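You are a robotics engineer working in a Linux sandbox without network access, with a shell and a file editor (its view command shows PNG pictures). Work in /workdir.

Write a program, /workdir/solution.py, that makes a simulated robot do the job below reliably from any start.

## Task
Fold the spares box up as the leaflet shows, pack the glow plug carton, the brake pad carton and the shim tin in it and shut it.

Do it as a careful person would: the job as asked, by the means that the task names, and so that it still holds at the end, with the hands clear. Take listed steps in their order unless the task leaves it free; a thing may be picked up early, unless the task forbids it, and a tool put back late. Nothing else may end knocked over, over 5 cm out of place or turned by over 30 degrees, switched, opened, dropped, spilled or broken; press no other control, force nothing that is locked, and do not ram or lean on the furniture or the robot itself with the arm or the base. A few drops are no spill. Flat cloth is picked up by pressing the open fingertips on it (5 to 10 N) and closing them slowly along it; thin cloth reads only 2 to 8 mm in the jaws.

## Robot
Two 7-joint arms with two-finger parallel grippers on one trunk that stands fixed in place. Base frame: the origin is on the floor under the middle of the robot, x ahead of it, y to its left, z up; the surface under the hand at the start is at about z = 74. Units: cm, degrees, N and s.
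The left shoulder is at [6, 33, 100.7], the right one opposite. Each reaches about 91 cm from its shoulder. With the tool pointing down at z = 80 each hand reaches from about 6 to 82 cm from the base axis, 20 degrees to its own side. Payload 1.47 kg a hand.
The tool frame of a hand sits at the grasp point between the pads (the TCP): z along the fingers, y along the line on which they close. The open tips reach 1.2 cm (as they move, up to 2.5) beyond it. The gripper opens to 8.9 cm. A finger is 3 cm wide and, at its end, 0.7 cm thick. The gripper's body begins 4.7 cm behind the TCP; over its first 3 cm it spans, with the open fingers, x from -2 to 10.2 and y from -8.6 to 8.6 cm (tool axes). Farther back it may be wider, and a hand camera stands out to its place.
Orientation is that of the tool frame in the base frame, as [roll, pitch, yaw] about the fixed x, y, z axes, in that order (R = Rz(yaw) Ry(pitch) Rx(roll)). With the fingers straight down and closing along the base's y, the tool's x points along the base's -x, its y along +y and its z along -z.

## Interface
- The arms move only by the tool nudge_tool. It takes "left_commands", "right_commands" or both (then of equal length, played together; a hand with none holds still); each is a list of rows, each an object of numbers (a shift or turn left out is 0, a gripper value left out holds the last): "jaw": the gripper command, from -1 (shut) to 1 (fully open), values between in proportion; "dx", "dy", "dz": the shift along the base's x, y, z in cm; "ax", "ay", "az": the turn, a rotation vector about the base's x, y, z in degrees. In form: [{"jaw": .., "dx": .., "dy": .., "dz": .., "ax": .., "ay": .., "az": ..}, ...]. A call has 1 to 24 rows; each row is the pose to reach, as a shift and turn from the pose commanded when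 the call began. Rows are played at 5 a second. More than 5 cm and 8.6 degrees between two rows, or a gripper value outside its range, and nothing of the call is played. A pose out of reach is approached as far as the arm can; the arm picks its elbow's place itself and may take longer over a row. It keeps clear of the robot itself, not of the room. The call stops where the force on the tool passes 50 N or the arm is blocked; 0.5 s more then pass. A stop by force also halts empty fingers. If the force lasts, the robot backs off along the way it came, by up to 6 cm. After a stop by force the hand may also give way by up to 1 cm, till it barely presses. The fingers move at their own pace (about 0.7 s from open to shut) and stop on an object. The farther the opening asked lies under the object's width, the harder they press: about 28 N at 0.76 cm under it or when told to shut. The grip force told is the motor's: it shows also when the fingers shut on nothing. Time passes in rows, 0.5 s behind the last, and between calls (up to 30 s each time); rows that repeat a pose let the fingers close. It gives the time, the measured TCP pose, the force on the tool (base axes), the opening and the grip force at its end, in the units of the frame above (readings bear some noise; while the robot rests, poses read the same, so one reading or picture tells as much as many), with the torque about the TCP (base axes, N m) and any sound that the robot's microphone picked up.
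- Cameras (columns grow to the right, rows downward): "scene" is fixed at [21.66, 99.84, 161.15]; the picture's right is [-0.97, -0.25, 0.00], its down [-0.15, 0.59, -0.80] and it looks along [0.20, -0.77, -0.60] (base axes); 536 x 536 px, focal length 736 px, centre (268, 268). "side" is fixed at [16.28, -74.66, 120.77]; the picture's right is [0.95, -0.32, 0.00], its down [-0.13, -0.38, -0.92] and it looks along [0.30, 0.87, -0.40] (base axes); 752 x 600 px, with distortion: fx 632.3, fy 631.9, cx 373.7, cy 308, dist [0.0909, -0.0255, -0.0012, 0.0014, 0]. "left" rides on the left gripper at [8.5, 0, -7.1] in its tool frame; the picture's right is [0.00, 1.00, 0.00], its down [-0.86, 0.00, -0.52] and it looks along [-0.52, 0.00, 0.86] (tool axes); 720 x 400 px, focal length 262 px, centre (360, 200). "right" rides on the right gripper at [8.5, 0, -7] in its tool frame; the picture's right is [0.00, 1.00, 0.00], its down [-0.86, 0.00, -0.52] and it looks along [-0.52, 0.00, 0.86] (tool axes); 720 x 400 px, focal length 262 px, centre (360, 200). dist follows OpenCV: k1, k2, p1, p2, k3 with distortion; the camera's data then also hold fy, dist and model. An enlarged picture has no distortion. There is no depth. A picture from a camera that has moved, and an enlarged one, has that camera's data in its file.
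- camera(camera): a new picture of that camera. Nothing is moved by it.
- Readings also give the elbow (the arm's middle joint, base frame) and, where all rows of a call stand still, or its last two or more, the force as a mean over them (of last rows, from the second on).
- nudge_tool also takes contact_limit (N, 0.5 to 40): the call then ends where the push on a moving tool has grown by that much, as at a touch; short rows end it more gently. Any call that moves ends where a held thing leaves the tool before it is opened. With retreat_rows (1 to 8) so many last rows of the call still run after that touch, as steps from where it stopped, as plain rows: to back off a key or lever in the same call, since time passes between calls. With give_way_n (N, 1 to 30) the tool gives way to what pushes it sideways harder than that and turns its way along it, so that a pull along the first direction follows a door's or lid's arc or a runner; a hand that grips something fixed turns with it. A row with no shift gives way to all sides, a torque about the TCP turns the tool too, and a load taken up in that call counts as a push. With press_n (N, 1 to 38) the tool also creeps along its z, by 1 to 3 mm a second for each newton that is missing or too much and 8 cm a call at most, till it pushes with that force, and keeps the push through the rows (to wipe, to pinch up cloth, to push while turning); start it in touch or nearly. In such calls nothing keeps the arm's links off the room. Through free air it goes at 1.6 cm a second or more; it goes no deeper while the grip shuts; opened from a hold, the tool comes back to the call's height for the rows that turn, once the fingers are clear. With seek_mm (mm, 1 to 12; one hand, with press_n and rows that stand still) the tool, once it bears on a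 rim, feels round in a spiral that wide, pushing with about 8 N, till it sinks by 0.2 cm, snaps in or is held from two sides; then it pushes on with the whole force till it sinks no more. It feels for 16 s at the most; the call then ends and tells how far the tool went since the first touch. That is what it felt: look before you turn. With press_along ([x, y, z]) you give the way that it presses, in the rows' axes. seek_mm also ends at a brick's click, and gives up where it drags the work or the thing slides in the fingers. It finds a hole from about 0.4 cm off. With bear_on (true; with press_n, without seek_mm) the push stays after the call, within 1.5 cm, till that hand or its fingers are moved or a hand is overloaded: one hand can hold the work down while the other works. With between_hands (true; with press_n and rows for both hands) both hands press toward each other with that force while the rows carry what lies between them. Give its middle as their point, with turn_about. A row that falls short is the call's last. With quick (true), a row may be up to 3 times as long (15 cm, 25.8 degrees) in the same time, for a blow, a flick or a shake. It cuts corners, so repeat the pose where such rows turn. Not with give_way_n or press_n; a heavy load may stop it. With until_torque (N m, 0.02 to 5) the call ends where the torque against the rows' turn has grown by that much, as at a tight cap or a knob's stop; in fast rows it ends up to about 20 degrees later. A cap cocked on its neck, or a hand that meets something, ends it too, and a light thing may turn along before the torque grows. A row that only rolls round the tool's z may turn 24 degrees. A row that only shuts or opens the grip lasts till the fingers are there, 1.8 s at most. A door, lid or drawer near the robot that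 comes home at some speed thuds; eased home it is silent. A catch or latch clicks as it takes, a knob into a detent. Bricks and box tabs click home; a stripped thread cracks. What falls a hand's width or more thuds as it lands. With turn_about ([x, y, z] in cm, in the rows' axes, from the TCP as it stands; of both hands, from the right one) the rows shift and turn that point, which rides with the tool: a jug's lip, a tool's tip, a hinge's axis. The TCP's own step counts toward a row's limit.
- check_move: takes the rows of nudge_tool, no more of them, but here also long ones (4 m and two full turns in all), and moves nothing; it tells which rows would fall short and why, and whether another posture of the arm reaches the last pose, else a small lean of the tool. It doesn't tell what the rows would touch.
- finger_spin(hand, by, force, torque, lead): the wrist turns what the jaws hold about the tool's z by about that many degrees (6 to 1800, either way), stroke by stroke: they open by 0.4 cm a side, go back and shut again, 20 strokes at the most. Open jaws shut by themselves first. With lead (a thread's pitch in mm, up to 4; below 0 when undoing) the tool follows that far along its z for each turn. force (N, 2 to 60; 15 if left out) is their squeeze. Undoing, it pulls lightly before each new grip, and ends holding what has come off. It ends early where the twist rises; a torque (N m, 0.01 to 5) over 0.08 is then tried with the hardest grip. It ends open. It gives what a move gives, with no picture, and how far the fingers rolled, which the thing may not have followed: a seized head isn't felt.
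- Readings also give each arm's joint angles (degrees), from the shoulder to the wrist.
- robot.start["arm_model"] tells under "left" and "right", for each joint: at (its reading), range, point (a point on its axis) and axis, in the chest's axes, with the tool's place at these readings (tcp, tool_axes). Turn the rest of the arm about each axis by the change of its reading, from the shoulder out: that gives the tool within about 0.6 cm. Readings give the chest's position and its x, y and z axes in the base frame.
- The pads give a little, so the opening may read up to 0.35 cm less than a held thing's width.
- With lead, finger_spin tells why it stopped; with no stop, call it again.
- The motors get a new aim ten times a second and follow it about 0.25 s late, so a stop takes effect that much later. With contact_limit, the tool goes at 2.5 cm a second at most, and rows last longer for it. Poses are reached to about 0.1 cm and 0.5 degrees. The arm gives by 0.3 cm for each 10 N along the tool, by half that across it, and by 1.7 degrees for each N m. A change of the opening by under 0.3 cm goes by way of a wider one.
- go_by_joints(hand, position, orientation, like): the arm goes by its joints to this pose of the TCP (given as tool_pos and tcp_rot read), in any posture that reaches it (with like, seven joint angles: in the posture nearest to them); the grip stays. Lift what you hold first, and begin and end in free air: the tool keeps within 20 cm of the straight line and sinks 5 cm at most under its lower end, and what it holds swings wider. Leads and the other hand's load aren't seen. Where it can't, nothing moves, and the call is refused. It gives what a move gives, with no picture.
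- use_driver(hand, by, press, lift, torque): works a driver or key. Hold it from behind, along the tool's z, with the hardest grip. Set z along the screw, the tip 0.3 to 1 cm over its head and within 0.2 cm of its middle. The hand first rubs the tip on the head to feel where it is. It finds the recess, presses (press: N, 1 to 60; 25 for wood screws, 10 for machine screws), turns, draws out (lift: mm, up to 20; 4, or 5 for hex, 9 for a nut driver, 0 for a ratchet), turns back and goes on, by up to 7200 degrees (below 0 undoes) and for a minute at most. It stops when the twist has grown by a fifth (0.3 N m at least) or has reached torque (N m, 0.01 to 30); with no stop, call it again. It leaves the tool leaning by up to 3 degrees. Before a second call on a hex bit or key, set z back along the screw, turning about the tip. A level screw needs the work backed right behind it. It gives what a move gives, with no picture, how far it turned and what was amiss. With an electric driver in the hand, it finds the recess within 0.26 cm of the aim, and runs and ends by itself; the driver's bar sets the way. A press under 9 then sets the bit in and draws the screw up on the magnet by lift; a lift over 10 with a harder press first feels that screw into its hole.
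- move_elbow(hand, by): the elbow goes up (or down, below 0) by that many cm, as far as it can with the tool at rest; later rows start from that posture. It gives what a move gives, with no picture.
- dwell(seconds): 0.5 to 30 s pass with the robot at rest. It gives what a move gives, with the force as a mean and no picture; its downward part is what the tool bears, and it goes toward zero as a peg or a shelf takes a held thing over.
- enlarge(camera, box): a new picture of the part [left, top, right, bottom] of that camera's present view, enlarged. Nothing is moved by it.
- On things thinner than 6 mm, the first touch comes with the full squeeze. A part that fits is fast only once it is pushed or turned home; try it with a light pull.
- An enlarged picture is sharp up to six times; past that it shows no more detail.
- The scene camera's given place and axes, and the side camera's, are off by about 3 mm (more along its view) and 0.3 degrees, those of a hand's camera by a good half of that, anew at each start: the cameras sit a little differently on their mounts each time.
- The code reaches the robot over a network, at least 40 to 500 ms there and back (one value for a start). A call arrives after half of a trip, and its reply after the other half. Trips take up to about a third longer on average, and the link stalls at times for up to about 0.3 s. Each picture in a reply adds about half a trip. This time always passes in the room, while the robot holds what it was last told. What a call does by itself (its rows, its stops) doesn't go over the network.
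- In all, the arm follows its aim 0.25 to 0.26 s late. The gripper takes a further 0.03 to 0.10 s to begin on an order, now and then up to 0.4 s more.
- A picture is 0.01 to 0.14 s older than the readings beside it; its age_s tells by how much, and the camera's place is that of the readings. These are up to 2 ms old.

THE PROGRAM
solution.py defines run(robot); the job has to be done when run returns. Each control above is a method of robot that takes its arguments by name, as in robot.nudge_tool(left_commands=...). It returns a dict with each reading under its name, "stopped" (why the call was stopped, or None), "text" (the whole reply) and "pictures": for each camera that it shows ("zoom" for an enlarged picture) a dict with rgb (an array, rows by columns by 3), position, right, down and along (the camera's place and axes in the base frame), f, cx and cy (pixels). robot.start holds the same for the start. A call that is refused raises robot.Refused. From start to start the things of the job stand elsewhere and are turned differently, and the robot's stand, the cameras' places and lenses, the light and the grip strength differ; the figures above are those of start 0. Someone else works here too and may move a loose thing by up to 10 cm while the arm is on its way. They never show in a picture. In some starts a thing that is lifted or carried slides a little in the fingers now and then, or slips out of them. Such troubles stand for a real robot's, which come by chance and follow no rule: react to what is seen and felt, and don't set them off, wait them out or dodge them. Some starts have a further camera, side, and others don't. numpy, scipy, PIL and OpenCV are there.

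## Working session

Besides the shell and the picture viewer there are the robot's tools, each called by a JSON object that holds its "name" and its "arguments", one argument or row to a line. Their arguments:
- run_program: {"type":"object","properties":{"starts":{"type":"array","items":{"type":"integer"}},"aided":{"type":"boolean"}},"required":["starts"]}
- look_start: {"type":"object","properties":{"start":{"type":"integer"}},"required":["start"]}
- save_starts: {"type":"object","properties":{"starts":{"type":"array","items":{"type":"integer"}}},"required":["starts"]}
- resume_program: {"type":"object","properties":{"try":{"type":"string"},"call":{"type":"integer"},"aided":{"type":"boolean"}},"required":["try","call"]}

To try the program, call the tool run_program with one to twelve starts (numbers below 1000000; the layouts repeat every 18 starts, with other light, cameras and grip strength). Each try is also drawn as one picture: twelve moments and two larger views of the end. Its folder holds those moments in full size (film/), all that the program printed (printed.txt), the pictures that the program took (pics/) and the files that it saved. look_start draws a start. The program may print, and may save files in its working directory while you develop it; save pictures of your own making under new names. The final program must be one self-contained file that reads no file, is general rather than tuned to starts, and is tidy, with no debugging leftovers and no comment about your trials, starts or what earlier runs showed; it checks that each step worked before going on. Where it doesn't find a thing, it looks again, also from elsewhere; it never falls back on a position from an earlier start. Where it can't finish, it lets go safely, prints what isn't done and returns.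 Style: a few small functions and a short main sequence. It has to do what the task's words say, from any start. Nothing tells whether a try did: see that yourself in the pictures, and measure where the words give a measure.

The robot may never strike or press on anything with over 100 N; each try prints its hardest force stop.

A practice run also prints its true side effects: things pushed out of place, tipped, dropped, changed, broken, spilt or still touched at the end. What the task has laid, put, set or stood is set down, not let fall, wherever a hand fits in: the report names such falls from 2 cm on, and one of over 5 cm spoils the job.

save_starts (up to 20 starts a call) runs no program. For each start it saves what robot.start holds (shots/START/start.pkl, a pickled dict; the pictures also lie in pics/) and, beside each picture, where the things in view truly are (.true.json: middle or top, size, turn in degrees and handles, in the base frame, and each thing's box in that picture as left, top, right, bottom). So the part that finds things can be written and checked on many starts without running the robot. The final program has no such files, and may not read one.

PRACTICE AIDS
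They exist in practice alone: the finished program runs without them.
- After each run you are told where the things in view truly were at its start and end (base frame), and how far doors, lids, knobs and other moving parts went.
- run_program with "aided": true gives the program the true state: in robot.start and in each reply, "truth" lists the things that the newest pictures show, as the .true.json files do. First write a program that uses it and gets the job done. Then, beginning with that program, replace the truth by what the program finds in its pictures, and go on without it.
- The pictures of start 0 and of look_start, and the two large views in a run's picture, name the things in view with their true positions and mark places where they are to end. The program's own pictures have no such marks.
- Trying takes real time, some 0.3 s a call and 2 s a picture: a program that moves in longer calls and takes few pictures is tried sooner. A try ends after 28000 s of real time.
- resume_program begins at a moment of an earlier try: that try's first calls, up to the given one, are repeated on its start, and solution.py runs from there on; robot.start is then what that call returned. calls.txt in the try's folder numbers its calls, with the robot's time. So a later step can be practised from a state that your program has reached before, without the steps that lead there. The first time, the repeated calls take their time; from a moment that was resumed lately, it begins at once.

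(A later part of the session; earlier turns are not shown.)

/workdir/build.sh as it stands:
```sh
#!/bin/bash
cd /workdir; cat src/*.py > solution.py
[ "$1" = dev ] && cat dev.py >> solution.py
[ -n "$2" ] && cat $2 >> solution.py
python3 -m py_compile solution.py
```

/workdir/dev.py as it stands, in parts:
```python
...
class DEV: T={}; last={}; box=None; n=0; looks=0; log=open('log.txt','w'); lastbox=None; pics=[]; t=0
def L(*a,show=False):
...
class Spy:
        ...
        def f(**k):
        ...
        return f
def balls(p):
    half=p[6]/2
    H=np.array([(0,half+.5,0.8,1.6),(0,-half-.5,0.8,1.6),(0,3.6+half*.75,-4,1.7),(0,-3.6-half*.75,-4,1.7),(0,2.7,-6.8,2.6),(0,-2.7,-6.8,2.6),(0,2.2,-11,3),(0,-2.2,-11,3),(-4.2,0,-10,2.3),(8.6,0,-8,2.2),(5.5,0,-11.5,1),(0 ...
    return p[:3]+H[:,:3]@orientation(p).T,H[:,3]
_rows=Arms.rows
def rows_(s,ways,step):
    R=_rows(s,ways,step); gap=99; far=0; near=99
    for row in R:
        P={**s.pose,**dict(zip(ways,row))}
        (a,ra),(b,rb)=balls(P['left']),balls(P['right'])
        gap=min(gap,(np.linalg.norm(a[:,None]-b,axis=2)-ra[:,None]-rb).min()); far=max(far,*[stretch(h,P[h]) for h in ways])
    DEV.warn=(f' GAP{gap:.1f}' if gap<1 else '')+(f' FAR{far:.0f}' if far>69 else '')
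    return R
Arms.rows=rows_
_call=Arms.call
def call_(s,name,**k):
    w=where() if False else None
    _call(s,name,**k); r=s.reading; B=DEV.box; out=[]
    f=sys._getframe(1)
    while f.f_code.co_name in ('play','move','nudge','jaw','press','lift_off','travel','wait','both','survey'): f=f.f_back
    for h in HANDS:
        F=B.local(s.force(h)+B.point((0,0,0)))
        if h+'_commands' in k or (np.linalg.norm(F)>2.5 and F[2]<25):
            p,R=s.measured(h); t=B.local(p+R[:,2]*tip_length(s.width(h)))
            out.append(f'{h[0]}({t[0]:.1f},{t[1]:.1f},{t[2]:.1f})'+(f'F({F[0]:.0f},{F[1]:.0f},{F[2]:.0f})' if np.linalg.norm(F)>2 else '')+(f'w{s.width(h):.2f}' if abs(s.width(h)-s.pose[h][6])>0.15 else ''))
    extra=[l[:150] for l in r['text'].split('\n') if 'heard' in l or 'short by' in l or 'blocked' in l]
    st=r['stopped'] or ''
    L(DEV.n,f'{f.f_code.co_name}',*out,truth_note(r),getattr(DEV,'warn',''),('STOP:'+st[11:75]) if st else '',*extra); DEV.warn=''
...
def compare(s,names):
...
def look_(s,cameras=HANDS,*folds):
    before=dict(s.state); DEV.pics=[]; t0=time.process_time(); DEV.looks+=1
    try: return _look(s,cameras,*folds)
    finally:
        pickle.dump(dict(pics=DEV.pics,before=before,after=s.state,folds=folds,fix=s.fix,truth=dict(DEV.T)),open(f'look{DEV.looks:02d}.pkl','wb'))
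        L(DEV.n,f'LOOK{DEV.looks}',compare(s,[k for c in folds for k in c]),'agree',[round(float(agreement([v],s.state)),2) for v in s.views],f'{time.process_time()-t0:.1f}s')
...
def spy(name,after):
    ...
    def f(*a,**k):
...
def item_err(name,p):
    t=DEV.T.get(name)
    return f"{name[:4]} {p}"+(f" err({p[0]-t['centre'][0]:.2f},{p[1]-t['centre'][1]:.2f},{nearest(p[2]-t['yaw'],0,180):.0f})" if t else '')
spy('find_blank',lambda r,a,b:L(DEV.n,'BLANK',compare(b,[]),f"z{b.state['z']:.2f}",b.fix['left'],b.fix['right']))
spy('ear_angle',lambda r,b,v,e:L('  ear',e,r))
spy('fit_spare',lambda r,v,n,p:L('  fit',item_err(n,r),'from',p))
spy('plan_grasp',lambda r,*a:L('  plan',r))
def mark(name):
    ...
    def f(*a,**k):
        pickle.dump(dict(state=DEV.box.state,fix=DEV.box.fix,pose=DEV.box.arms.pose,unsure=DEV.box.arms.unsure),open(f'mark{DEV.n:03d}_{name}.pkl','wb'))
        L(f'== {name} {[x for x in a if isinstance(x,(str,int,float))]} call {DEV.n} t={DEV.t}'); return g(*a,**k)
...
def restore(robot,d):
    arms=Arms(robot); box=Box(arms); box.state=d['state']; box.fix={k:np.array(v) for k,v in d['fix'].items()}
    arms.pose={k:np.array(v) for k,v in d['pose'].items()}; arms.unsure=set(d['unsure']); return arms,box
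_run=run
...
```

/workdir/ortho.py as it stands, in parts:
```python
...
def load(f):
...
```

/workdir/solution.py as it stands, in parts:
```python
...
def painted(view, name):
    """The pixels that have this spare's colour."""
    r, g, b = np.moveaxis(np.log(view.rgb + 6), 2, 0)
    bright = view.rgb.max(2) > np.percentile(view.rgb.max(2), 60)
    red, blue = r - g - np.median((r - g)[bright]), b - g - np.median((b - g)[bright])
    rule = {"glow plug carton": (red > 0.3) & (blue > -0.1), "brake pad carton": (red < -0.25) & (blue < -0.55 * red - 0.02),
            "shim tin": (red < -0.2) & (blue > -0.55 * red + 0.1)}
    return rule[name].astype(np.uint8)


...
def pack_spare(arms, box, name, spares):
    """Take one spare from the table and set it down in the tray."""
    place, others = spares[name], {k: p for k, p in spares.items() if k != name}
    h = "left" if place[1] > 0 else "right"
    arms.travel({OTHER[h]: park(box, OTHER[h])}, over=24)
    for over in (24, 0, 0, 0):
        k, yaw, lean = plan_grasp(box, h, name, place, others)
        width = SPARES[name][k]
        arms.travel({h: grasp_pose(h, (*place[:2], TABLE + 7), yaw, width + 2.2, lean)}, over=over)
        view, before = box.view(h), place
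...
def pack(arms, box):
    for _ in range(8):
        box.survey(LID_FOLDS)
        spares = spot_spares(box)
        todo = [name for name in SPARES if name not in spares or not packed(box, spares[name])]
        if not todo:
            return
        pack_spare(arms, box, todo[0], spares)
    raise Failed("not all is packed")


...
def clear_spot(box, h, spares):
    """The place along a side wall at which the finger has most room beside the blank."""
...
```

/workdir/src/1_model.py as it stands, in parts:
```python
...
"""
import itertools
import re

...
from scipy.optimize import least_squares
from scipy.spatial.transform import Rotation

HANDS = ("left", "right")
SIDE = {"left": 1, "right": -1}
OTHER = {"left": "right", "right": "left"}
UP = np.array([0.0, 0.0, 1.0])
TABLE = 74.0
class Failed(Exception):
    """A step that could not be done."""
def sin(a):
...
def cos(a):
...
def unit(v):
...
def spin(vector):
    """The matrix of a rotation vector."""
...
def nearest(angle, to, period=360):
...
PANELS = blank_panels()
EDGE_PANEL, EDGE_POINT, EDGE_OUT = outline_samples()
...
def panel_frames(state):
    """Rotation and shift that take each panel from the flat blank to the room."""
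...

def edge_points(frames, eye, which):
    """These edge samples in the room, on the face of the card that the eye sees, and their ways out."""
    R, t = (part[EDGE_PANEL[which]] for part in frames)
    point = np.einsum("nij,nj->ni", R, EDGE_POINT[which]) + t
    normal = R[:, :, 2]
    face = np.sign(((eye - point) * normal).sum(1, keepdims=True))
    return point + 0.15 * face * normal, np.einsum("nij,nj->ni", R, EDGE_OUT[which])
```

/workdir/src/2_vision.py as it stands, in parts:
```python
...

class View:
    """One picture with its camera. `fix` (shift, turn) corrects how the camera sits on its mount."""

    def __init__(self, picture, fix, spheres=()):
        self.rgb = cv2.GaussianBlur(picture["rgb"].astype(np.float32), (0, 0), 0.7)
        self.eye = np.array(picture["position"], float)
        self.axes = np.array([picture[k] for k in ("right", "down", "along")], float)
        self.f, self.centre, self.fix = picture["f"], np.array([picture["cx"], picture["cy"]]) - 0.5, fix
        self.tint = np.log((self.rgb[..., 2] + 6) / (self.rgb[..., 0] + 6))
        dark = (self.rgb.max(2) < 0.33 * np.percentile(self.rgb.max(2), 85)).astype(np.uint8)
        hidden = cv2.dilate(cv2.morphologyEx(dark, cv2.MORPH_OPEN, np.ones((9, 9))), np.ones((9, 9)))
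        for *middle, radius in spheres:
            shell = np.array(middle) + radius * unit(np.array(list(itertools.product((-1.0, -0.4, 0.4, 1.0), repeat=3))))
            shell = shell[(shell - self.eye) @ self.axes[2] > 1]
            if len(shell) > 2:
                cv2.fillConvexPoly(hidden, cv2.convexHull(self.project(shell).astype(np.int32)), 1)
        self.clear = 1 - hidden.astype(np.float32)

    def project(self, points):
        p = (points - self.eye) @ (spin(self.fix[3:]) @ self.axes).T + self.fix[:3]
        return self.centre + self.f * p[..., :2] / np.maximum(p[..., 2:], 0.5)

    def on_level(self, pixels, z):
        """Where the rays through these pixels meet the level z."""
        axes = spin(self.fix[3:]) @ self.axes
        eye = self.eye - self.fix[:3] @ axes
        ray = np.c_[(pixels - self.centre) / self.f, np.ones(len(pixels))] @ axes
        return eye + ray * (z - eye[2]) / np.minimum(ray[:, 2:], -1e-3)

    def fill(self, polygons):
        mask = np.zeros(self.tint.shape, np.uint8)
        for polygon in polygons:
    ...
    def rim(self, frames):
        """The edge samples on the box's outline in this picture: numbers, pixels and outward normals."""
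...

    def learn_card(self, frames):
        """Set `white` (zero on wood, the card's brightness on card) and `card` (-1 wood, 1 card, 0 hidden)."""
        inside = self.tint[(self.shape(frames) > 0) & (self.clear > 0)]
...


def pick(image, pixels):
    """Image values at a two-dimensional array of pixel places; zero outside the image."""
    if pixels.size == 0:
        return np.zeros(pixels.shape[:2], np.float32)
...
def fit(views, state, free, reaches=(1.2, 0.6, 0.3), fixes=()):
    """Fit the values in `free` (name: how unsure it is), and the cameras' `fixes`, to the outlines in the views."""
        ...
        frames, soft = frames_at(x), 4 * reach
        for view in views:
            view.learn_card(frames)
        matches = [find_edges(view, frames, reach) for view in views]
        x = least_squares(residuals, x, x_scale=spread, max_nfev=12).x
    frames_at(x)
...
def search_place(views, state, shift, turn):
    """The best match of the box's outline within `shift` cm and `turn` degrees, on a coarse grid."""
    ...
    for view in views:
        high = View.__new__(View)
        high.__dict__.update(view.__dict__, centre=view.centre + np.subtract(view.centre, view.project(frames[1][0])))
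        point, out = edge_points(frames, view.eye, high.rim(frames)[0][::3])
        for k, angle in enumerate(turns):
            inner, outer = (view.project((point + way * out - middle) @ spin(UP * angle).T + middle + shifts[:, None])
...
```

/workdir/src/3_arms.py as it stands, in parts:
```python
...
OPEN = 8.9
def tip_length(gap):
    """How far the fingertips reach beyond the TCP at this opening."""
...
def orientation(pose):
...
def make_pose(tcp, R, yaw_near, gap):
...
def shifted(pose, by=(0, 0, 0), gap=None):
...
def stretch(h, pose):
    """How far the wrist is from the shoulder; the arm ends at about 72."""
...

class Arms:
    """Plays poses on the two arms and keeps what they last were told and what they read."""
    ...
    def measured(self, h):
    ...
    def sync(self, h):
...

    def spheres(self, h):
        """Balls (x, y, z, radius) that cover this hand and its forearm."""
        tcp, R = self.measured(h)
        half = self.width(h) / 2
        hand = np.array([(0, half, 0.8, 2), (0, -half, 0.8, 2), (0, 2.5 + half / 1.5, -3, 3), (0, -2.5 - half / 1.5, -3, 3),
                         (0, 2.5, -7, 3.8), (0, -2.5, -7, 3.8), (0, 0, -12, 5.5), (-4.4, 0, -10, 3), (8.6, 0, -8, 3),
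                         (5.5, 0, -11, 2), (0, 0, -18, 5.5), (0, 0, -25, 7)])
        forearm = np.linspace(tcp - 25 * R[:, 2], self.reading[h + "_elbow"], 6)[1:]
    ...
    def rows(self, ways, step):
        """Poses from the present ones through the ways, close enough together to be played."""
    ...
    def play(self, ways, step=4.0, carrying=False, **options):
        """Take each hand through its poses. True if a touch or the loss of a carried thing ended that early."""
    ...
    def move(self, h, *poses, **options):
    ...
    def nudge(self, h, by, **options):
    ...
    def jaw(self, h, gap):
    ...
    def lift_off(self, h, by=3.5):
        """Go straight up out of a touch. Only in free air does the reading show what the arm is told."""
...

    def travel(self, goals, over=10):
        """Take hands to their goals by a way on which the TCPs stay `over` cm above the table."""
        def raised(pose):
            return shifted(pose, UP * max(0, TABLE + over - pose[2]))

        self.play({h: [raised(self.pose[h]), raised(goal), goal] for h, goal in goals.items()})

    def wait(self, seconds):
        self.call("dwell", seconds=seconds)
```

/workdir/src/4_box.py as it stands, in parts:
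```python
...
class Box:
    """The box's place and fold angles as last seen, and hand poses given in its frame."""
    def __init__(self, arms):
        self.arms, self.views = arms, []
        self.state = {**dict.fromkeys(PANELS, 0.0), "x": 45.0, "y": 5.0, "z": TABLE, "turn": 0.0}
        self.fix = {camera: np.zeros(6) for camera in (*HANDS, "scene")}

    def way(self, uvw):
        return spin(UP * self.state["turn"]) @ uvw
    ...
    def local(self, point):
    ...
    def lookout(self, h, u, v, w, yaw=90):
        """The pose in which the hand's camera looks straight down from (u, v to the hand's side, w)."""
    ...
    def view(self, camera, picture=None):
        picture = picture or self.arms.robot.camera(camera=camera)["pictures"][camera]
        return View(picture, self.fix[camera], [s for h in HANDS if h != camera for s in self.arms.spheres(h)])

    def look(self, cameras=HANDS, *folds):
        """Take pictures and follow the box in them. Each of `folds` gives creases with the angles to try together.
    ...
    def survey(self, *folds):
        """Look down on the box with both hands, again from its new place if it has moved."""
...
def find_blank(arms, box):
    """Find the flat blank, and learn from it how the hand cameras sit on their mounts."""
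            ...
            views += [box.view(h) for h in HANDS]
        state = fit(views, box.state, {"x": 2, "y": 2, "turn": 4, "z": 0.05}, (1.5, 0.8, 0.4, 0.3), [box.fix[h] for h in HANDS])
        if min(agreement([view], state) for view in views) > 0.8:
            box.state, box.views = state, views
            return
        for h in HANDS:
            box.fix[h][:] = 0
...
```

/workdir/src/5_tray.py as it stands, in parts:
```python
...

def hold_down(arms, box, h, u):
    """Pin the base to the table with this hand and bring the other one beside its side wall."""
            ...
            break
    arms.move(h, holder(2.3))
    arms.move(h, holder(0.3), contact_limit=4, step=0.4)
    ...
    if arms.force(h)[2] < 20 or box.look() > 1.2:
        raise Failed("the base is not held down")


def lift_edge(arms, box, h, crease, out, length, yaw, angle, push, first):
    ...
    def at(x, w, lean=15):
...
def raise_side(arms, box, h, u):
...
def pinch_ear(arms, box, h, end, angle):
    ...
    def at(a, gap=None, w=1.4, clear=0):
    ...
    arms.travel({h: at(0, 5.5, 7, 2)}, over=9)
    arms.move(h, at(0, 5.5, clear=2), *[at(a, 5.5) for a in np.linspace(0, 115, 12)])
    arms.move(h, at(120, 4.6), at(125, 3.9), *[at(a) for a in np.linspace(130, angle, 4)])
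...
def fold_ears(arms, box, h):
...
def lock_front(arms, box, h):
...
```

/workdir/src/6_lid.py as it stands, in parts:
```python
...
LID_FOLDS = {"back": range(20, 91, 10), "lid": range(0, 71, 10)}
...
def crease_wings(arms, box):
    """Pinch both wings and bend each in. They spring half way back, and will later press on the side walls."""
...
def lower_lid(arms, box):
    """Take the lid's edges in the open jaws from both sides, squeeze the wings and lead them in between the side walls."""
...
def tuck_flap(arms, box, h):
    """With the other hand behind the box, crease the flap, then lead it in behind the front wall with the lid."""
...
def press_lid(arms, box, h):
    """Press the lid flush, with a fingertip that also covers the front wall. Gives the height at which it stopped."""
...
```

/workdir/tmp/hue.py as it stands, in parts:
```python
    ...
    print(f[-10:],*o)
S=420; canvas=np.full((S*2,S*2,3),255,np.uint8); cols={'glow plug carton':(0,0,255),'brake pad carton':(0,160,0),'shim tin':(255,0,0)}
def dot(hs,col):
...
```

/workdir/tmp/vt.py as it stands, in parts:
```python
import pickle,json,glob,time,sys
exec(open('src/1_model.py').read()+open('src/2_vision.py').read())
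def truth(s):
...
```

```bash
cd /workdir && cp -r src tmp/src_045 && python3 - <<'EOF'
import re
def sub(path, old, new, n=1):
    s=open(path).read(); assert old in s, (path, old[:60]); open(path,'w').write(s.replace(old,new) if n==0 else s.replace(old,new,n))

sub('src/1_model.py','import itertools\n','import copy\nimport itertools\n')
open('src/1_model.py','a').write('')
sub('src/1_model.py','''def edge_points(frames, eye, which):''','''def card_points(state):
    """Points in the room all over the box."""
    R, t = (part[EDGE_PANEL[::3]] for part in panel_frames(state))
    middle = np.array([outline.mean(0) for _, _, outline in PANELS.values()])[EDGE_PANEL[::3]]
    return np.concatenate([np.einsum("nij,nj->ni", R, middle + k * (EDGE_POINT[::3] - middle)) + t for k in (1, 0.65, 0.3)])


def edge_points(frames, eye, which):''')

sub('src/2_vision.py','''class View:
    """One picture with its camera. `fix` (shift, turn) corrects how the camera sits on its mount."""

    def __init__(self, picture, fix, spheres=()):
        self.rgb = cv2.GaussianBlur(picture["rgb"].astype(np.float32), (0, 0), 0.7)
''','''class View:
    """One picture with its camera.

    `fix` (shift, turn) corrects how the camera sits on its mount, `grey` is the hue that it gives the card,
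    and `spheres` cover what of the robot may hide the table.
    """

    def __init__(self, picture, fix, grey, spheres=()):
        self.rgb = cv2.GaussianBlur(picture["rgb"].astype(np.float32), (0, 0), 0.7)
''')
sub('src/2_vision.py','''        self.f, self.centre, self.fix = picture["f"], np.array([picture["cx"], picture["cy"]]) - 0.5, fix
        self.tint = np.log((self.rgb[..., 2] + 6) / (self.rgb[..., 0] + 6))
''','''        self.f, self.centre = picture["f"], np.array([picture["cx"], picture["cy"]]) - 0.5
        self.fix, self.grey = fix, grey
        self.hue = np.log((self.rgb[..., ::2] + 6) / (self.rgb[..., 1:2] + 6))
        self.tint = self.hue[..., 1] - self.hue[..., 0]
''')
sub('src/2_vision.py','''        self.clear = 1 - hidden.astype(np.float32)
''','''        self.clear = 1 - hidden.astype(np.float32)
        self.tell_card()

    def tell_card(self):
        """Set `white` (zero on wood, the card's brightness on card) and `card` (-1 wood, 1 card, 0 hidden)."""
        level = float(self.grey[1] - self.grey[0])
        self.white = self.rgb[..., 2] - float(np.exp(level - 0.4)) * self.rgb[..., 0]
        self.card = np.clip((self.tint - level + 0.22) / 0.1, -1, 1) * self.clear

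    def learn_grey(self, state):
        inside = (self.shape(panel_frames(state)) > 0) & (self.clear > 0)
        if inside.sum() > 500:
            self.grey[:] = np.median(self.hue[inside & (self.tint >= np.percentile(self.tint[inside], 25))], axis=0)
        self.tell_card()
''')
s=open('src/2_vision.py').read()
a=s.index('\n    def learn_card'); b=s.index('\n\ndef pick')
s=s[:a]+s[b:]
s=s.replace('''        for view in views:
            view.learn_card(frames)
''','').replace('''    for view in views:
        view.learn_card(panel_frames(state))
''','')
s=s.replace('''        high = View.__new__(View)
        high.__dict__.update(view.__dict__, centre=view.centre + np.subtract(view.centre, view.project(frames[1][0])))
        point, out = edge_points(frames, view.eye, high.rim(frames)[0][::3])
''','''        centred = copy.copy(view)
        centred.centre = 2 * view.centre - view.project(frames[1][0])
        point, out = edge_points(frames, view.eye, centred.rim(frames)[0][::3])
''')
open('src/2_vision.py','w').write(s)

# arms
s=open('src/3_arms.py').read()
a=s.index('    def spheres'); b=s.index('    def rows')
s=s[:a]+'''    def spheres(self, h):
        """Balls that cover this hand and its forearm with room to spare."""
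        tcp, R = self.measured(h)
        forearm = np.linspace(tcp - 25 * R[:, 2], self.reading[h + "_elbow"], 6)
        return np.r_[balls(make_pose(tcp, R, 0, self.width(h))) + (0, 0, 0, 1), np.c_[forearm, np.full(6, 7.5)]]

'''+s[b:]
s=s.replace('''class Arms:''','''def balls(pose):
    """Balls (x, y, z, radius) that fill the hand in this pose."""
    half, tip = pose[6] / 2, tip_length(pose[6])
    paired = [(x, half + 0.6, tip - up, 0.7) for x in (-0.9, 0.9) for up in (0.7, 2.2, 3.7)]
    paired += [(0, 3.6 + 0.75 * half, -4, 1.7), (0, 2.7, -6.8, 2.6), (0, 2.2, -11, 3)]
    single = [(-4.2, 0, -10, 2.3), (8.6, 0, -8, 2.2), (5.5, 0, -11.5, 1), (0, 0, -18, 4.3), (0, 0, -25, 5)]
    hand = np.r_[paired, np.multiply(paired, (1, -1, 1, 1)), single]
    return np.c_[pose[:3] + hand[:, :3] @ orientation(pose).T, hand[:, 3]]


def room_between(a, b):
    """The least distance between two sets of balls."""
    return (cdist(a[:, :3], b[:, :3]) - a[:, 3:] - b[:, 3]).min()


class Arms:''')
a=s.index('    def travel'); b=s.index('    def wait')
s=s[:a]+'''    def travel(self, goals, over=10):
        """Take hands to their goals `over` cm above the table, each as far round by its own side as keeps them apart."""
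        def route(aside):
            def via(h, pose, by):
                return shifted(pose, (0, SIDE[h] * by, max(0, TABLE + over - pose[2])))

            steps = sorted({0, aside})
            return {h: [*[via(h, self.pose[h], by) for by in steps], *[via(h, goal, by) for by in steps[::-1]], goal]
                    for h, goal in goals.items()}

        def room(aside):
            places = [{**self.pose, **dict(zip(goals, row))} for row in self.rows(route(aside), 2)]
            return min(1.5, *[room_between(*map(balls, poses.values())) for poses in places]) - 0.06 * aside

        self.play(route(max((0, 4, 8, 12, 16), key=room)))

    def let_go(self):
        """Set down what is carried, loosen both grips and draw the fingers back out of the work."""
        for h in HANDS:
            self.sync(h)
            if self.pose[h][6] < 0.1 < 2.5 < self.width(h):
                self.nudge(h, UP * (TABLE + 2.3 - self.pose[h][2]), contact_limit=4, step=0.5)
            if self.width(h) > self.pose[h][6] + 0.15:
                self.jaw(h, min(self.width(h) + 1.2, OPEN))
        self.unsure.update(HANDS)
        self.play({h: [shifted(pose, -orientation(pose)[:, 2] * np.clip(TABLE + 20 - pose[2], 1, 8))]
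                   for h, pose in self.pose.items()}, step=1.5)

'''+s[b:]
open('src/3_arms.py','w').write(s)
sub('src/1_model.py','from scipy.spatial.transform','from scipy.spatial.distance import cdist\nfrom scipy.spatial.transform')

# box
sub('src/4_box.py','''        self.arms, self.views = arms, []
''','''        self.arms, self.views, self.spares = arms, [], {}
''')
sub('src/4_box.py','''for camera in (*HANDS, "scene")}
''','''for camera in (*HANDS, "scene")}
        self.grey = {camera: np.zeros(2, np.float32) for camera in self.fix}
''')
sub('src/4_box.py','''        return View(picture, self.fix[camera], [s for h in HANDS if h != camera for s in self.arms.spheres(h)])''',
'''        spheres = [ball for h in HANDS if h != camera for ball in self.arms.spheres(h)]
        return View(picture, self.fix[camera], self.grey[camera], spheres)''')
sub('src/4_box.py','''30, 75)
''','''30, 75)
        for view in views:
            view.learn_grey(rough)
''')
sub('src/4_box.py','''        state = fit(views, box.state, {"x": 2''','''        for view in views[::-1]:
            view.learn_grey(box.state)
        state = fit(views, box.state, {"x": 2''')
sub('src/4_box.py','''            box.state, box.views = state, views
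''','''            box.state, box.views = state, views
            track_spares(box)
''')
EOF
cat > src/7_pack.py <<'EOF'


# ---------------------------------------------------------------- the spares
# A spare's place is (x, y, turn of its long side).

SPARES = {"glow plug carton": (5.2, 3.2), "brake pad carton": (5.6, 3.6), "shim tin": (4.1, 4.1)}
HUES = {"glow plug carton": (0, 22, 0.12), "brake pad carton": (-150, 28, 0.09), "shim tin": (137, 28, 0.2)}
SLOTS = {"glow plug carton": ((-1.5, -4), (-2.4, -3.3)), "brake pad carton": ((-1.3, 4), (-2.3, 3.3)), "shim tin": ((3.2, 0),)}
HEIGHT = 1.8
OVER_WALL = 5.25


def painted(view, name):
    """The pixels that have this spare's colour."""
    hue, spread, least = HUES[name]
    colour = view.hue - view.grey
    strength = colour @ np.array([cos(hue), sin(hue)], np.float32)
    return ((strength > least) & (strength > cos(spread) * np.linalg.norm(colour, axis=2)) & (view.rgb.max(2) > 35)).astype(np.uint8)


def footprint(name, place):
    """Points round the foot of a spare."""
    if name == "shim tin":
        outline = [(cos(a), sin(a), 0) for a in range(0, 360, 20)]
    else:
        outline = [(x, y, 0) for x in (-1, -0.5, 0, 0.5, 1) for y in (-1, 0, 1) if 1 in (abs(x), abs(y))]
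    return np.multiply(outline, (*SPARES[name], 0)) / 2 @ spin(UP * place[2]).T + (place[0], place[1], TABLE)


def room_at(points, spares):
    """How near these points come to these spares, seen from above; below zero if they lie over one."""
    room = 99
    for name, place in spares.items():
        off = abs((np.atleast_2d(points)[:, :2] - place[:2]) @ spin(UP * place[2])[:2, :2])
        corner = SPARES[name][0] / 2 if name == "shim tin" else 0
        off += corner - np.divide(SPARES[name], 2)
        room = min(room, (np.linalg.norm(np.maximum(off, 0), axis=1) + np.minimum(off.max(1), 0)).min() - corner)
    return room


def patches(view, name):
    """The rough places of the patches that have this spare's colour and size."""
    mask = cv2.morphologyEx(painted(view, name), cv2.MORPH_OPEN, np.ones((2, 2)))
    size = int(1.3 * view.f / (view.eye[2] - TABLE))
    for contour in cv2.findContours(cv2.morphologyEx(mask, cv2.MORPH_CLOSE, np.ones((size, size))), cv2.RETR_EXTERNAL,
                                    cv2.CHAIN_APPROX_NONE)[0]:
        flat = view.on_level(contour[:, 0], TABLE + 1.3)[:, :2].astype(np.float32)
        middle, sides, turn = cv2.minAreaRect(flat)
        if 4.5 < cv2.contourArea(cv2.convexHull(flat)) < 45 and 1.5 < min(sides) and max(sides) < 9.5:
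            yield np.array([*middle, turn if sides[0] > sides[1] else turn + 90])


def fit_spare(view, name, place):
    """Fit the spare's shape to what differs from the ground around it. Also gives the share of it that is in sight."""
    def shape(place, grow=0):
        foot = footprint(name, place)
        foot += grow * unit(foot - foot.mean(0))
        hull = cv2.convexHull(view.project(np.r_[foot, foot + HEIGHT * UP]).astype(np.float32))
        mask = cv2.fillConvexPoly(np.zeros(view.tint.shape, np.uint8), np.round(hull * 16).astype(np.int32), 1, cv2.LINE_8, 4)
        return mask > 0, cv2.contourArea(hull)

    def climb(place):
        for size in (0.6, 0.3, 0.15, 0.07):
            steps = np.r_[np.zeros((1, 3)), np.diag([size, size, 20 * size]), -np.diag([size, size, 20 * size])]
            for _ in range(3):
                place = max(place + steps, key=cover)
        return place

    def cover(place):
        return score[shape(place)[0]].sum()

    ring = shape(place, 2.5)[0] & ~shape(place, 1)[0] & (view.clear > 0)
    ground = np.median(view.hue[ring], axis=0) if ring.any() else view.grey
    score = np.clip(np.linalg.norm(view.hue - ground, axis=2) / 0.06 - 2, -1, 0.5) * view.clear
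    for other in SPARES:
        score[painted(view, other) > 0] = 1 if other == name else -1
    place = max((climb(place + (0, 0, turn)) for turn in ((0,) if name == "shim tin" else (0, 60, 120))), key=cover)
    mask, area = shape(place)
    return place, (score[mask] > 0).sum() / area


def spot_spare(views, name, near, within):
    """The spare's place, from the view that shows it best; None if none shows it within that distance of `near`."""
    seen = [(np.hypot(*(place - near)[:2]), place, view) for view in views for place in patches(view, name)]
    nearest_off = min((off for off, _, _ in seen), default=99)
    fits = [(*fit_spare(view, name, place), view) for off, place, view in seen if off < min(within, nearest_off + 4)]
    best = max(fits, key=lambda f: min(f[1], 0.85) - np.linalg.norm(f[2].eye - (*f[0][:2], TABLE)) / 200, default=(None, 0))
    return best[0] if best[1] > 0.3 else None


def track_spares(box):
    """Note where the box's last pictures show the spares. Gives the names of those that they do not show."""
    found = {name: spot_spare(box.views, name, box.point((0, 0, 0)), 42) for name in SPARES}
    box.spares.update({name: place for name, place in found.items() if place is not None})
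    return [name for name in SPARES if found[name] is None]


def search_spare(arms, box, name):
    """Look for a spare with the scene camera, and from above the table all round the box."""
    last = box.spares.get(name, box.point((0, 0, 0)))
    places = sorted(itertools.product((-14, 0, 14), (-20, 20)), key=lambda p: np.hypot(*(box.point((*p, 0)) - last)[:2]))
    for u, v in places:
        h = "left" if v > 0 else "right"
        pose = box.lookout(h, u, abs(v), 36, 180 if u > 0 else 90)
        if stretch(h, pose) < 70:
            arms.travel({h: pose, OTHER[h]: park(box, OTHER[h])}, over=24)
        place = spot_spare([box.view(h), box.view("scene")], name, box.point((0, 0, 0)), 42)
        if place is not None:
            box.spares[name] = place
            return
    raise Failed(f"the {name} was not found")


# ---------------------------------------------------------------- packing

def packed(box, name):
    u, v, _ = box.local(np.array([*box.spares[name][:2], TABLE]))
    return abs(u) < 5.5 and abs(v) < 6.3


def park(box, h):
    y = SIDE[h] * max(40, SIDE[h] * box.state["y"] + 28)
    return np.array([35, y, TABLE + 28, 135 * SIDE[h], 0, 0, OPEN])


def grasp_pose(place, height, yaw, gap, lean):
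    """The fingertips' lowest edge `height` above the table at this place, the hand leaning about their line of closing."""
    tilt = spin(UP * yaw) @ (0, lean, 0)
    tip = np.array([*place[:2], TABLE + height + 1.55 * abs(sin(lean))])
    return np.array([*(tip + spin(tilt) @ UP * tip_length(gap)), yaw, *tilt[:2], gap])


def crowding(box, h, poses, others):
    """A cost for how near these hand poses come to the box, the other spares and the end of the arm's reach."""
    card = np.pad(card_points(box.state), ((0, 0), (0, 1)))
    hand = np.concatenate([balls(pose) for pose in poses])
    low = hand[hand[:, 2] - hand[:, 3] < TABLE + HEIGHT + 0.6]
    room = min(room_between(hand, card), room_at(low, others) - 0.7 if len(low) else 9)
    return 9 * max(0.8 - room, 0) + 3 * max(max(stretch(h, pose) for pose in poses) - 67, 0)


def plan_grasp(box, h, name, others):
    """The way to take a spare with most room and least lean: across which of its sides, the yaw and the lean."""
    place = box.spares[name]

    def cost(plan):
        k, yaw, lean = plan
        poses = [grasp_pose(place, height, yaw, SPARES[name][k] + 2.2, lean) for height in (0.35, 4, 8, 12)]
        return crowding(box, h, poses, others) + abs(lean) / 5 + k + abs(yaw - 110 * SIDE[h]) / 100

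    turns = [(0, a) for a in range(0, 180, 15)] if name == "shim tin" else [(0, place[2] + 90), (1, place[2])]
    yaws = [(k, nearest(yaw + flip, 150 * SIDE[h])) for k, yaw in turns for flip in (0, 180)]
    return min(((k, yaw, lean) for k, yaw in yaws if 20 < SIDE[h] * yaw < 270 for lean in range(-24, 25, 8)), key=cost)


def plan_carry(box, h, name, k, lean, others):
    """The poses that take a held spare over the wall to a free place in the tray, and the one that sets it down there."""
    start, width, turn = box.arms.pose[h], SPARES[name][k], box.state["turn"]

    def over(u, v, height, gap=width):
        return grasp_pose(box.point((u, v, 0)), height + 0.35, turn + 90 * SIDE[h], gap, lean)

    def slot_cost(slot):
        foot = footprint(name, (*box.point((*slot, 0))[:2], turn + 90 * k))
        room = min(room_at(foot, others), *(6.3 - abs(box.local(foot)[:, :2]).max(0)))
        fingers = crowding(box, h, [over(*slot, 1.5, width + 0.9)], others)
        return 20 * max(0.3 - room, 0) + fingers / 3 + np.hypot(*np.subtract(slot, SLOTS[name][k]))

    def way_cost(way):
        poses = [pose for a, b in zip(way, way[1:]) for pose in np.linspace(a, b, 7)]
        return crowding(box, h, poses, {}) + np.linalg.norm(np.diff(np.array(way)[:, :3], axis=0), axis=1).sum() / 20

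    u, v = min([SLOTS[name][k], *itertools.product(np.arange(-3.5, 4.6), np.arange(-4.5, 4.6))], key=slot_cost)
    lifted = shifted(start, UP * OVER_WALL, width)
    u0, v0, _ = box.local(start[:3])
    ways = [[lifted, over(u, v, OVER_WALL)]]
    for out in (0, 4, 8):
        aside = np.sign(v0) * out
        ways.append([lifted, shifted(lifted, box.way((0, aside, 0))), shifted(lifted, box.way((min(u, u0) - u0, aside, 0))),
                     over(u, v, OVER_WALL)])
    return [shifted(pose, gap=0) for pose in (*min(ways, key=way_cost), over(u, v, -0.4))]


def pack_spare(arms, box, name):
    """Take one spare from the table and set it down in the tray."""
    others = {k: place for k, place in box.spares.items() if k != name}
    h = "left" if box.local(np.array([*box.spares[name][:2], TABLE]))[1] > 0 else "right"
    arms.travel({OTHER[h]: park(box, OTHER[h])}, over=24)
    for _ in range(4):
        before = box.spares[name]
        k, yaw, lean = plan_grasp(box, h, name, others)
        width = SPARES[name][k]
        arms.travel({h: grasp_pose(before, 6, yaw, width + 2.2, lean)}, over=24)
        place = spot_spare([box.view(h)], name, before, 14)
        if place is None:
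            return
        box.spares[name] = place
        if np.hypot(*(place - before)[:2]) < 1.5:
            break
    yaw = yaw if name == "shim tin" else nearest(place[2] + 90 - 90 * k, yaw, 180)
    arms.move(h, grasp_pose(place, 2.6, yaw, width + 2.2, lean))
    blocked = arms.move(h, grasp_pose(place, 0.35, yaw, width + 2.2, lean), contact_limit=6, step=0.5)
    if not blocked and abs(arms.jaw(h, 0) - width) < 0.5:
        *way, down = plan_carry(box, h, name, k, lean, others)
        if not arms.move(h, *way, step=2.5, carrying=True) and arms.width(h) > width - 1:
            arms.move(h, down, contact_limit=4, step=0.5, carrying=True)
    if 2.5 < arms.width(h) < arms.pose[h][6] + 9 and arms.pose[h][6] == 0:
        arms.jaw(h, min(arms.width(h) + 0.9, OPEN))
    arms.lift_off(h, 8)


def pack(arms, box):
    """Pack one spare after the other, till all three are seen in the tray."""
    for _ in range(10):
        box.survey(LID_FOLDS)
        unseen = track_spares(box)
        todo = [name for name in SPARES if name in unseen or not packed(box, name)]
        if todo and todo[0] in unseen:
            search_spare(arms, box, todo[0])
            todo = [name for name in todo if name != todo[0] or not packed(box, name)]
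        if not todo:
            return
        if todo[0] in box.spares:
            pack_spare(arms, box, todo[0])
    raise Failed("not all is packed")
EOF
cat > src/8_main.py <<'EOF'


# ---------------------------------------------------------------- the job

def front_hand(box):
    """The hand whose shoulder is farther from the box's front, which leaves it more room there."""
    return "right" if box.point((-20, 0, 0))[1] > 0 else "left"


def first_side(arms, box):
    h = front_hand(box)
    raise_side(arms, box, h, hold_down(arms, box, OTHER[h]))
    arms.lift_off(OTHER[h])


def second_side(arms, box):
    h = OTHER[front_hand(box)]
    raise_side(arms, box, h, hold_down(arms, box, OTHER[h]))
    fold_ears(arms, box, h)
    arms.lift_off(OTHER[h])


def front_wall(arms, box):
    h = front_hand(box)
    hold_down(arms, box, OTHER[h], 3.4)
    fold_ears(arms, box, h)
    lock_front(arms, box, h)
    arms.lift_off(OTHER[h])


def shut(arms, box):
    crease_wings(arms, box)
    box.survey(LID_FOLDS, {"left wing": range(0, 91, 15)}, {"right wing": range(0, 91, 15)})
    lower_lid(arms, box)
    box.survey({"back": (80, 90), "lid": range(40, 81, 5)})
    tuck_flap(arms, box, front_hand(box))
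    box.survey({"lid": range(60, 91, 5), "flap": (0, 30, 60, 90)})
    print(press_lid(arms, box, front_hand(box)))
    box.survey({"lid": range(60, 91, 5), "flap": (0, 30, 60, 90)})


def run(robot):
    arms = Arms(robot)
    box = Box(arms)
    for step in (find_blank, first_side, second_side, front_wall, raise_back, pack, shut):
        step(arms, box)
EOF
python3 - <<'EOF'
def sub(path, old, new):
    s=open(path).read(); assert old in s, (path, old[:60]); open(path,'w').write(s.replace(old,new,1))
s=open('/workdir/src/5_tray.py').read()
a=s.index('def hold_down'); b=s.index('    arms.move(h, holder(2.3))')
s=s[:a]+'''def clear_spot(box, h):
    """The place along a side wall at which the finger has most room beside the blank."""
    def room(u):
        return min(room_at(box.point((u, SIDE[h] * 13.5, 0)), box.spares), 2.2)

    return max((2, 0.5, 3.5, -1, -2.5), key=room)


def hold_down(arms, box, h, u=None):
    """Pin the base to the table with this hand, at `u` or else across from the clear spot on the other side; gives that."""
    s, worker = SIDE[h], OTHER[h]

    def holder(w):
        return box.at((spot - 1 if u is None else u, s * 2.6, w), s * 90, (0, s * 33))

    for _ in range(3):
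        spot = clear_spot(box, worker)
        arms.travel({h: holder(7), worker: box.at((6, -s * 14, 9), -s * 180, gap=OPEN)}, over=11)
        moved = box.look()
        track_spares(box)
        if moved < 0.8:
            break
    spot = clear_spot(box, worker)
'''+s[b:]
s=s.replace('''        raise Failed("the base is not held down")
''','''        raise Failed("the base is not held down")
    return spot
''')
s=s.replace('''    arms.move(h, at(0, 5.5, clear=2), *[at(a, 5.5) for a in np.linspace(0, 115, 12)])''',
'''    sweep = [at(a, 5.5, np.interp(a, [80, 115], [2.3, 1.4])) for a in np.linspace(0, 115, 12)]
    arms.move(h, at(0, 5.5, 2.3, 2), *sweep)''')
open('/workdir/src/5_tray.py','w').write(s)

d=open('/workdir/dev.py').read()
a=d.index('def balls(p)'); b=d.index('_call=Arms.call')
d=d[:a]+'''_play=Arms.play
def play_(s,ways,step=4.0,*a,**k):
    gap=99; far=0
    for row in s.rows(ways,step):
        P={**s.pose,**dict(zip(ways,row))}
        gap=min(gap,room_between(*map(balls,P.values()))); far=max(far,*[stretch(h,P[h]) for h in ways])
    DEV.warn=(f' GAP{gap:.1f}' if gap<0.5 else '')+(f' FAR{far:.0f}' if far>69 else '')
    return _play(s,ways,step,*a,**k)
Arms.play=play_
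'''+d[b:]
d=d.replace("in ('play','move','nudge','jaw','press','lift_off','travel','wait','both','survey')","in ('play','play_','move','nudge','jaw','press','lift_off','travel','wait','both','survey')")
d=d.replace("fix=s.fix,truth","fix=s.fix,grey=s.grey,truth").replace("fix=DEV.box.fix,","fix=DEV.box.fix,grey=DEV.box.grey,spares=DEV.box.spares,")
d=d.replace("spy('fit_spare',lambda r,v,n,p:L('  fit',item_err(n,r),'from',p))","""spy('track_spares',lambda r,b:L('  spares',*[item_err(n,p) for n,p in b.spares.items() if n not in r],'unseen',r))
spy('spot_spare',lambda r,V,n,p,w:w<20 and (L('  spot',r is not None and item_err(n,r)),pickle.dump(dict(pics=[v.rec for v in V],fix=DEV.box.fix,grey=DEV.box.grey,name=n,near=p,truth=dict(DEV.T)),open(f'spot{DEV.n:03d}.pkl','wb'))))""")
d=d.replace("    arms.pose={k:np.array(v)","    box.grey={k:np.array(v,np.float32) for k,v in d['grey'].items()}; box.spares={k:np.array(v) for k,v in d['spares'].items()}\n    arms.pose={k:np.array(v)")
d=d.replace("{name[:4]} {p}\"+(f\" err({p[0]-t['centre'][0]:.2f},{p[1]-t['centre'][1]:.2f},{nearest(p[2]-t['yaw'],0,180):.0f})\" if t else '')","{name[:4]}\"+(f\" err({p[0]-t['centre'][0]:.2f},{p[1]-t['centre'][1]:.2f},{nearest(p[2]-t['yaw'],0,180):.0f})\" if t else f'{p}')")
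open('/workdir/dev.py','w').write(d)
EOF
cat > tmp/vt6.py <<'EOF'
import glob,time
exec(''.join(open(f).read() for f in sorted(glob.glob('src/*.py'))))
exec('import pickle,json\ndef truth'+open('tmp/vt.py').read().split("if __name__")[0].split('def truth')[1])
for s in list(range(20))+[28,35,53]:
    st=pickle.load(open(f'shots/{s}/start.pkl','rb')); T=truth(s); b=T['spares box']; out=[]; t0=time.time()
    V={c:View(st['pictures'][c],np.zeros(6),np.zeros(2,np.float32)) for c in ('left','right','scene')}
    S={**dict.fromkeys(PANELS,0.),'x':45.,'y':5.,'z':74.,'turn':0.}
    S=search_place(list(V.values()),S,30,75)
    for v in V.values(): v.learn_grey(S)
    S=fit(list(V.values()),S,{'x':3,'y':3,'turn':5},(2,1.2,0.6)); t1=time.time()
    out.append(f"box {np.hypot(S['x']-b['centre'][0],S['y']-b['centre'][1]):.1f}")
    for c,v in V.items():
        for n in SPARES:
            p=spot_spare([v],n,np.array(b['centre']),42); t=T.get(n)
            px=v.project(np.array(t['centre'])) if t else (-1,-1); vis=15<px[0]<v.tint.shape[1]-15 and 15<px[1]<v.tint.shape[0]-15
            if p is None: out.append(f'{c[0]}{n[:2]} '+('MISS' if vis else '-')); continue
            e=p[:2]-t['centre'][:2]
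            out.append(f"{c[0]}{n[:2]} {np.hypot(*e):.1f}"+(f"/{nearest(p[2]-t['yaw'],0,180):.0f}" if n[0]!='s' else '')+('' if vis else '*'))
    print(s,*out,f'{time.time()-t1:.1f}s',sep='  ')
EOF
./build.sh dev && python3 tmp/vt6.py
```

```text
0  box 0.4  lgl -  lbr 0.2/-1  lsh -  rgl -  rbr 0.6/-0  rsh 0.4  sgl 0.4/1  sbr 0.4/1  ssh 0.7  1.1s
1  box 0.1  lgl 0.4/-0  lbr 0.2/2  lsh 1.8  rgl 0.2/-1  rbr 0.4/2  rsh 0.2  sgl 0.1/2  sbr 0.2/1  ssh 0.3  1.2s
2  box 0.0  lgl -  lbr 0.2/1*  lsh -  rgl 0.2/-0  rbr 0.2/0  rsh 0.2  sgl 1.4/4  sbr 1.2/-0  ssh 0.4  1.0s
3  box 0.1  lgl 0.2/-0  lbr 0.3/-1  lsh 0.5  rgl 0.5/0  rbr 0.5/-1  rsh 0.2  sgl 0.3/-0  sbr 1.7/-74  ssh 0.5  1.1s
4  box 0.1  lgl 0.0/-1  lbr 0.1/2  lsh -  rgl 0.4/-0  rbr 0.2/-1  rsh 0.3  sgl 0.2/-1  sbr 0.1/0  ssh 0.2  1.4s
5  box 0.4  lgl -  lbr 0.1/0*  lsh -  rgl -  rbr -  rsh -  sgl 0.5/-0  sbr 0.4/-3  ssh MISS  0.7s
6  box 0.3  lgl 0.2/1  lbr 0.3/-0  lsh -  rgl 0.2/-1  rbr 0.2/0  rsh 0.1  sgl 1.0/0  sbr 1.1/3  ssh 1.1  1.0s
7  box 0.2  lgl 0.1/0  lbr -  lsh 0.5  rgl 0.2/1  rbr -  rsh 0.3  sgl 0.3/-1  sbr 0.2/-2  ssh 0.3  1.0s
8  box 0.4  lgl 0.1/-1  lbr 0.3/-0  lsh 1.7  rgl 0.3/-0  rbr 0.3/-1  rsh 0.2*  sgl 0.7/1  sbr 0.6/1  ssh 0.3  1.1s
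9  box 0.1  lgl 0.3/-1  lbr -  lsh 0.3  rgl 0.2/-0  rbr -  rsh 0.1  sgl 0.5/-1  sbr 0.5/-1  ssh 0.7  1.3s
10  box 0.4  lgl 0.2/-0  lbr 0.1/-0  lsh 0.5  rgl 0.4/-0  rbr 0.6/1  rsh 1.0  sgl 0.6/-1  sbr 0.5/0  ssh 0.3  1.7s
11  box 0.5  lgl -  lbr 0.3/1  lsh -  rgl -  rbr 0.2/0  rsh 0.3  sgl 0.8/-0  sbr 0.8/0  ssh 1.9  1.2s
12  box 0.2  lgl -  lbr 0.0/-0  lsh -  rgl 0.2/0  rbr 0.2/-2  rsh 0.2  sgl 1.0/-0  sbr 1.0/1  ssh 1.0  1.2s
13  box 0.2  lgl 0.3/-0  lbr 0.5/-0  lsh -  rgl 0.3/-0  rbr 0.3/2  rsh 0.2  sgl 0.5/-0  sbr 0.6/1  ssh 0.2  1.4s
14  box 0.1  lgl 0.1/-1  lbr -  lsh -  rgl 0.3/-0  rbr -  rsh 0.2  sgl 0.8/-2  sbr 0.7/-2  ssh 0.8  1.1s
15  box 0.2  lgl 0.1/1  lbr 0.0/2  lsh 0.2  rgl 0.0/-0  rbr 0.2/0  rsh 0.2  sgl 0.3/-1  sbr 0.3/-0  ssh 0.7  1.5s
16  box 0.1  lgl 0.4/0  lbr 0.3/2  lsh 0.4  rgl -  rbr 0.1/-1  rsh 0.2  sgl 0.2/-0  sbr 0.4/-1  ssh 0.7  1.1s
17  box 0.4  lgl 0.4/0  lbr 0.4/-0  lsh 1.2  rgl -  rbr -  rsh MISS  sgl 0.5/0  sbr 0.6/2  ssh 1.1  1.0s
18  box 0.2  lgl -  lbr 0.4/-1  lsh -  rgl 0.4/2*  rbr 0.5/-0  rsh 0.1  sgl 0.6/3  sbr 0.6/-1  ssh MISS  0.8s
19  box 0.3  lgl 0.7/-0  lbr 0.3/-0  lsh -  rgl 0.2/1  rbr 0.4/1  rsh 0.1  sgl 0.8/-5  sbr 0.5/-3  ssh 0.4  1.0s
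28  box 0.3  lgl 0.4/-0  lbr 0.2/-0  lsh 0.9  rgl MISS  rbr 0.3/-1  rsh 0.7  sgl 0.6/-3  sbr 0.6/3  ssh 0.2  1.4s
35  box 0.2  lgl 0.1/1  lbr 0.2/1  lsh MISS  rgl 0.6/1  rbr 0.6/1  rsh 1.0  sgl 0.3/-4  sbr 0.3/3  ssh 0.4  1.2s
53  box 0.2  lgl 0.0/2  lbr 0.1/1  lsh MISS  rgl 0.3/1  rbr 0.5/1  rsh 0.8  sgl 0.4/-0  sbr 0.6/2  ssh 0.8  1.2s
```

```bash
cd /workdir && cat > tmp/e1.py <<'EOF'
def experiment(robot):
    arms=Arms(robot); box=Box(arms); L('begin',time.strftime('%H:%M:%S'),show=True)
    find_blank(arms,box); L(compare(box,[]),time.strftime('%H:%M:%S'),show=True)
EOF
./build.sh dev tmp/e1.py
```

```text
(no output)
```

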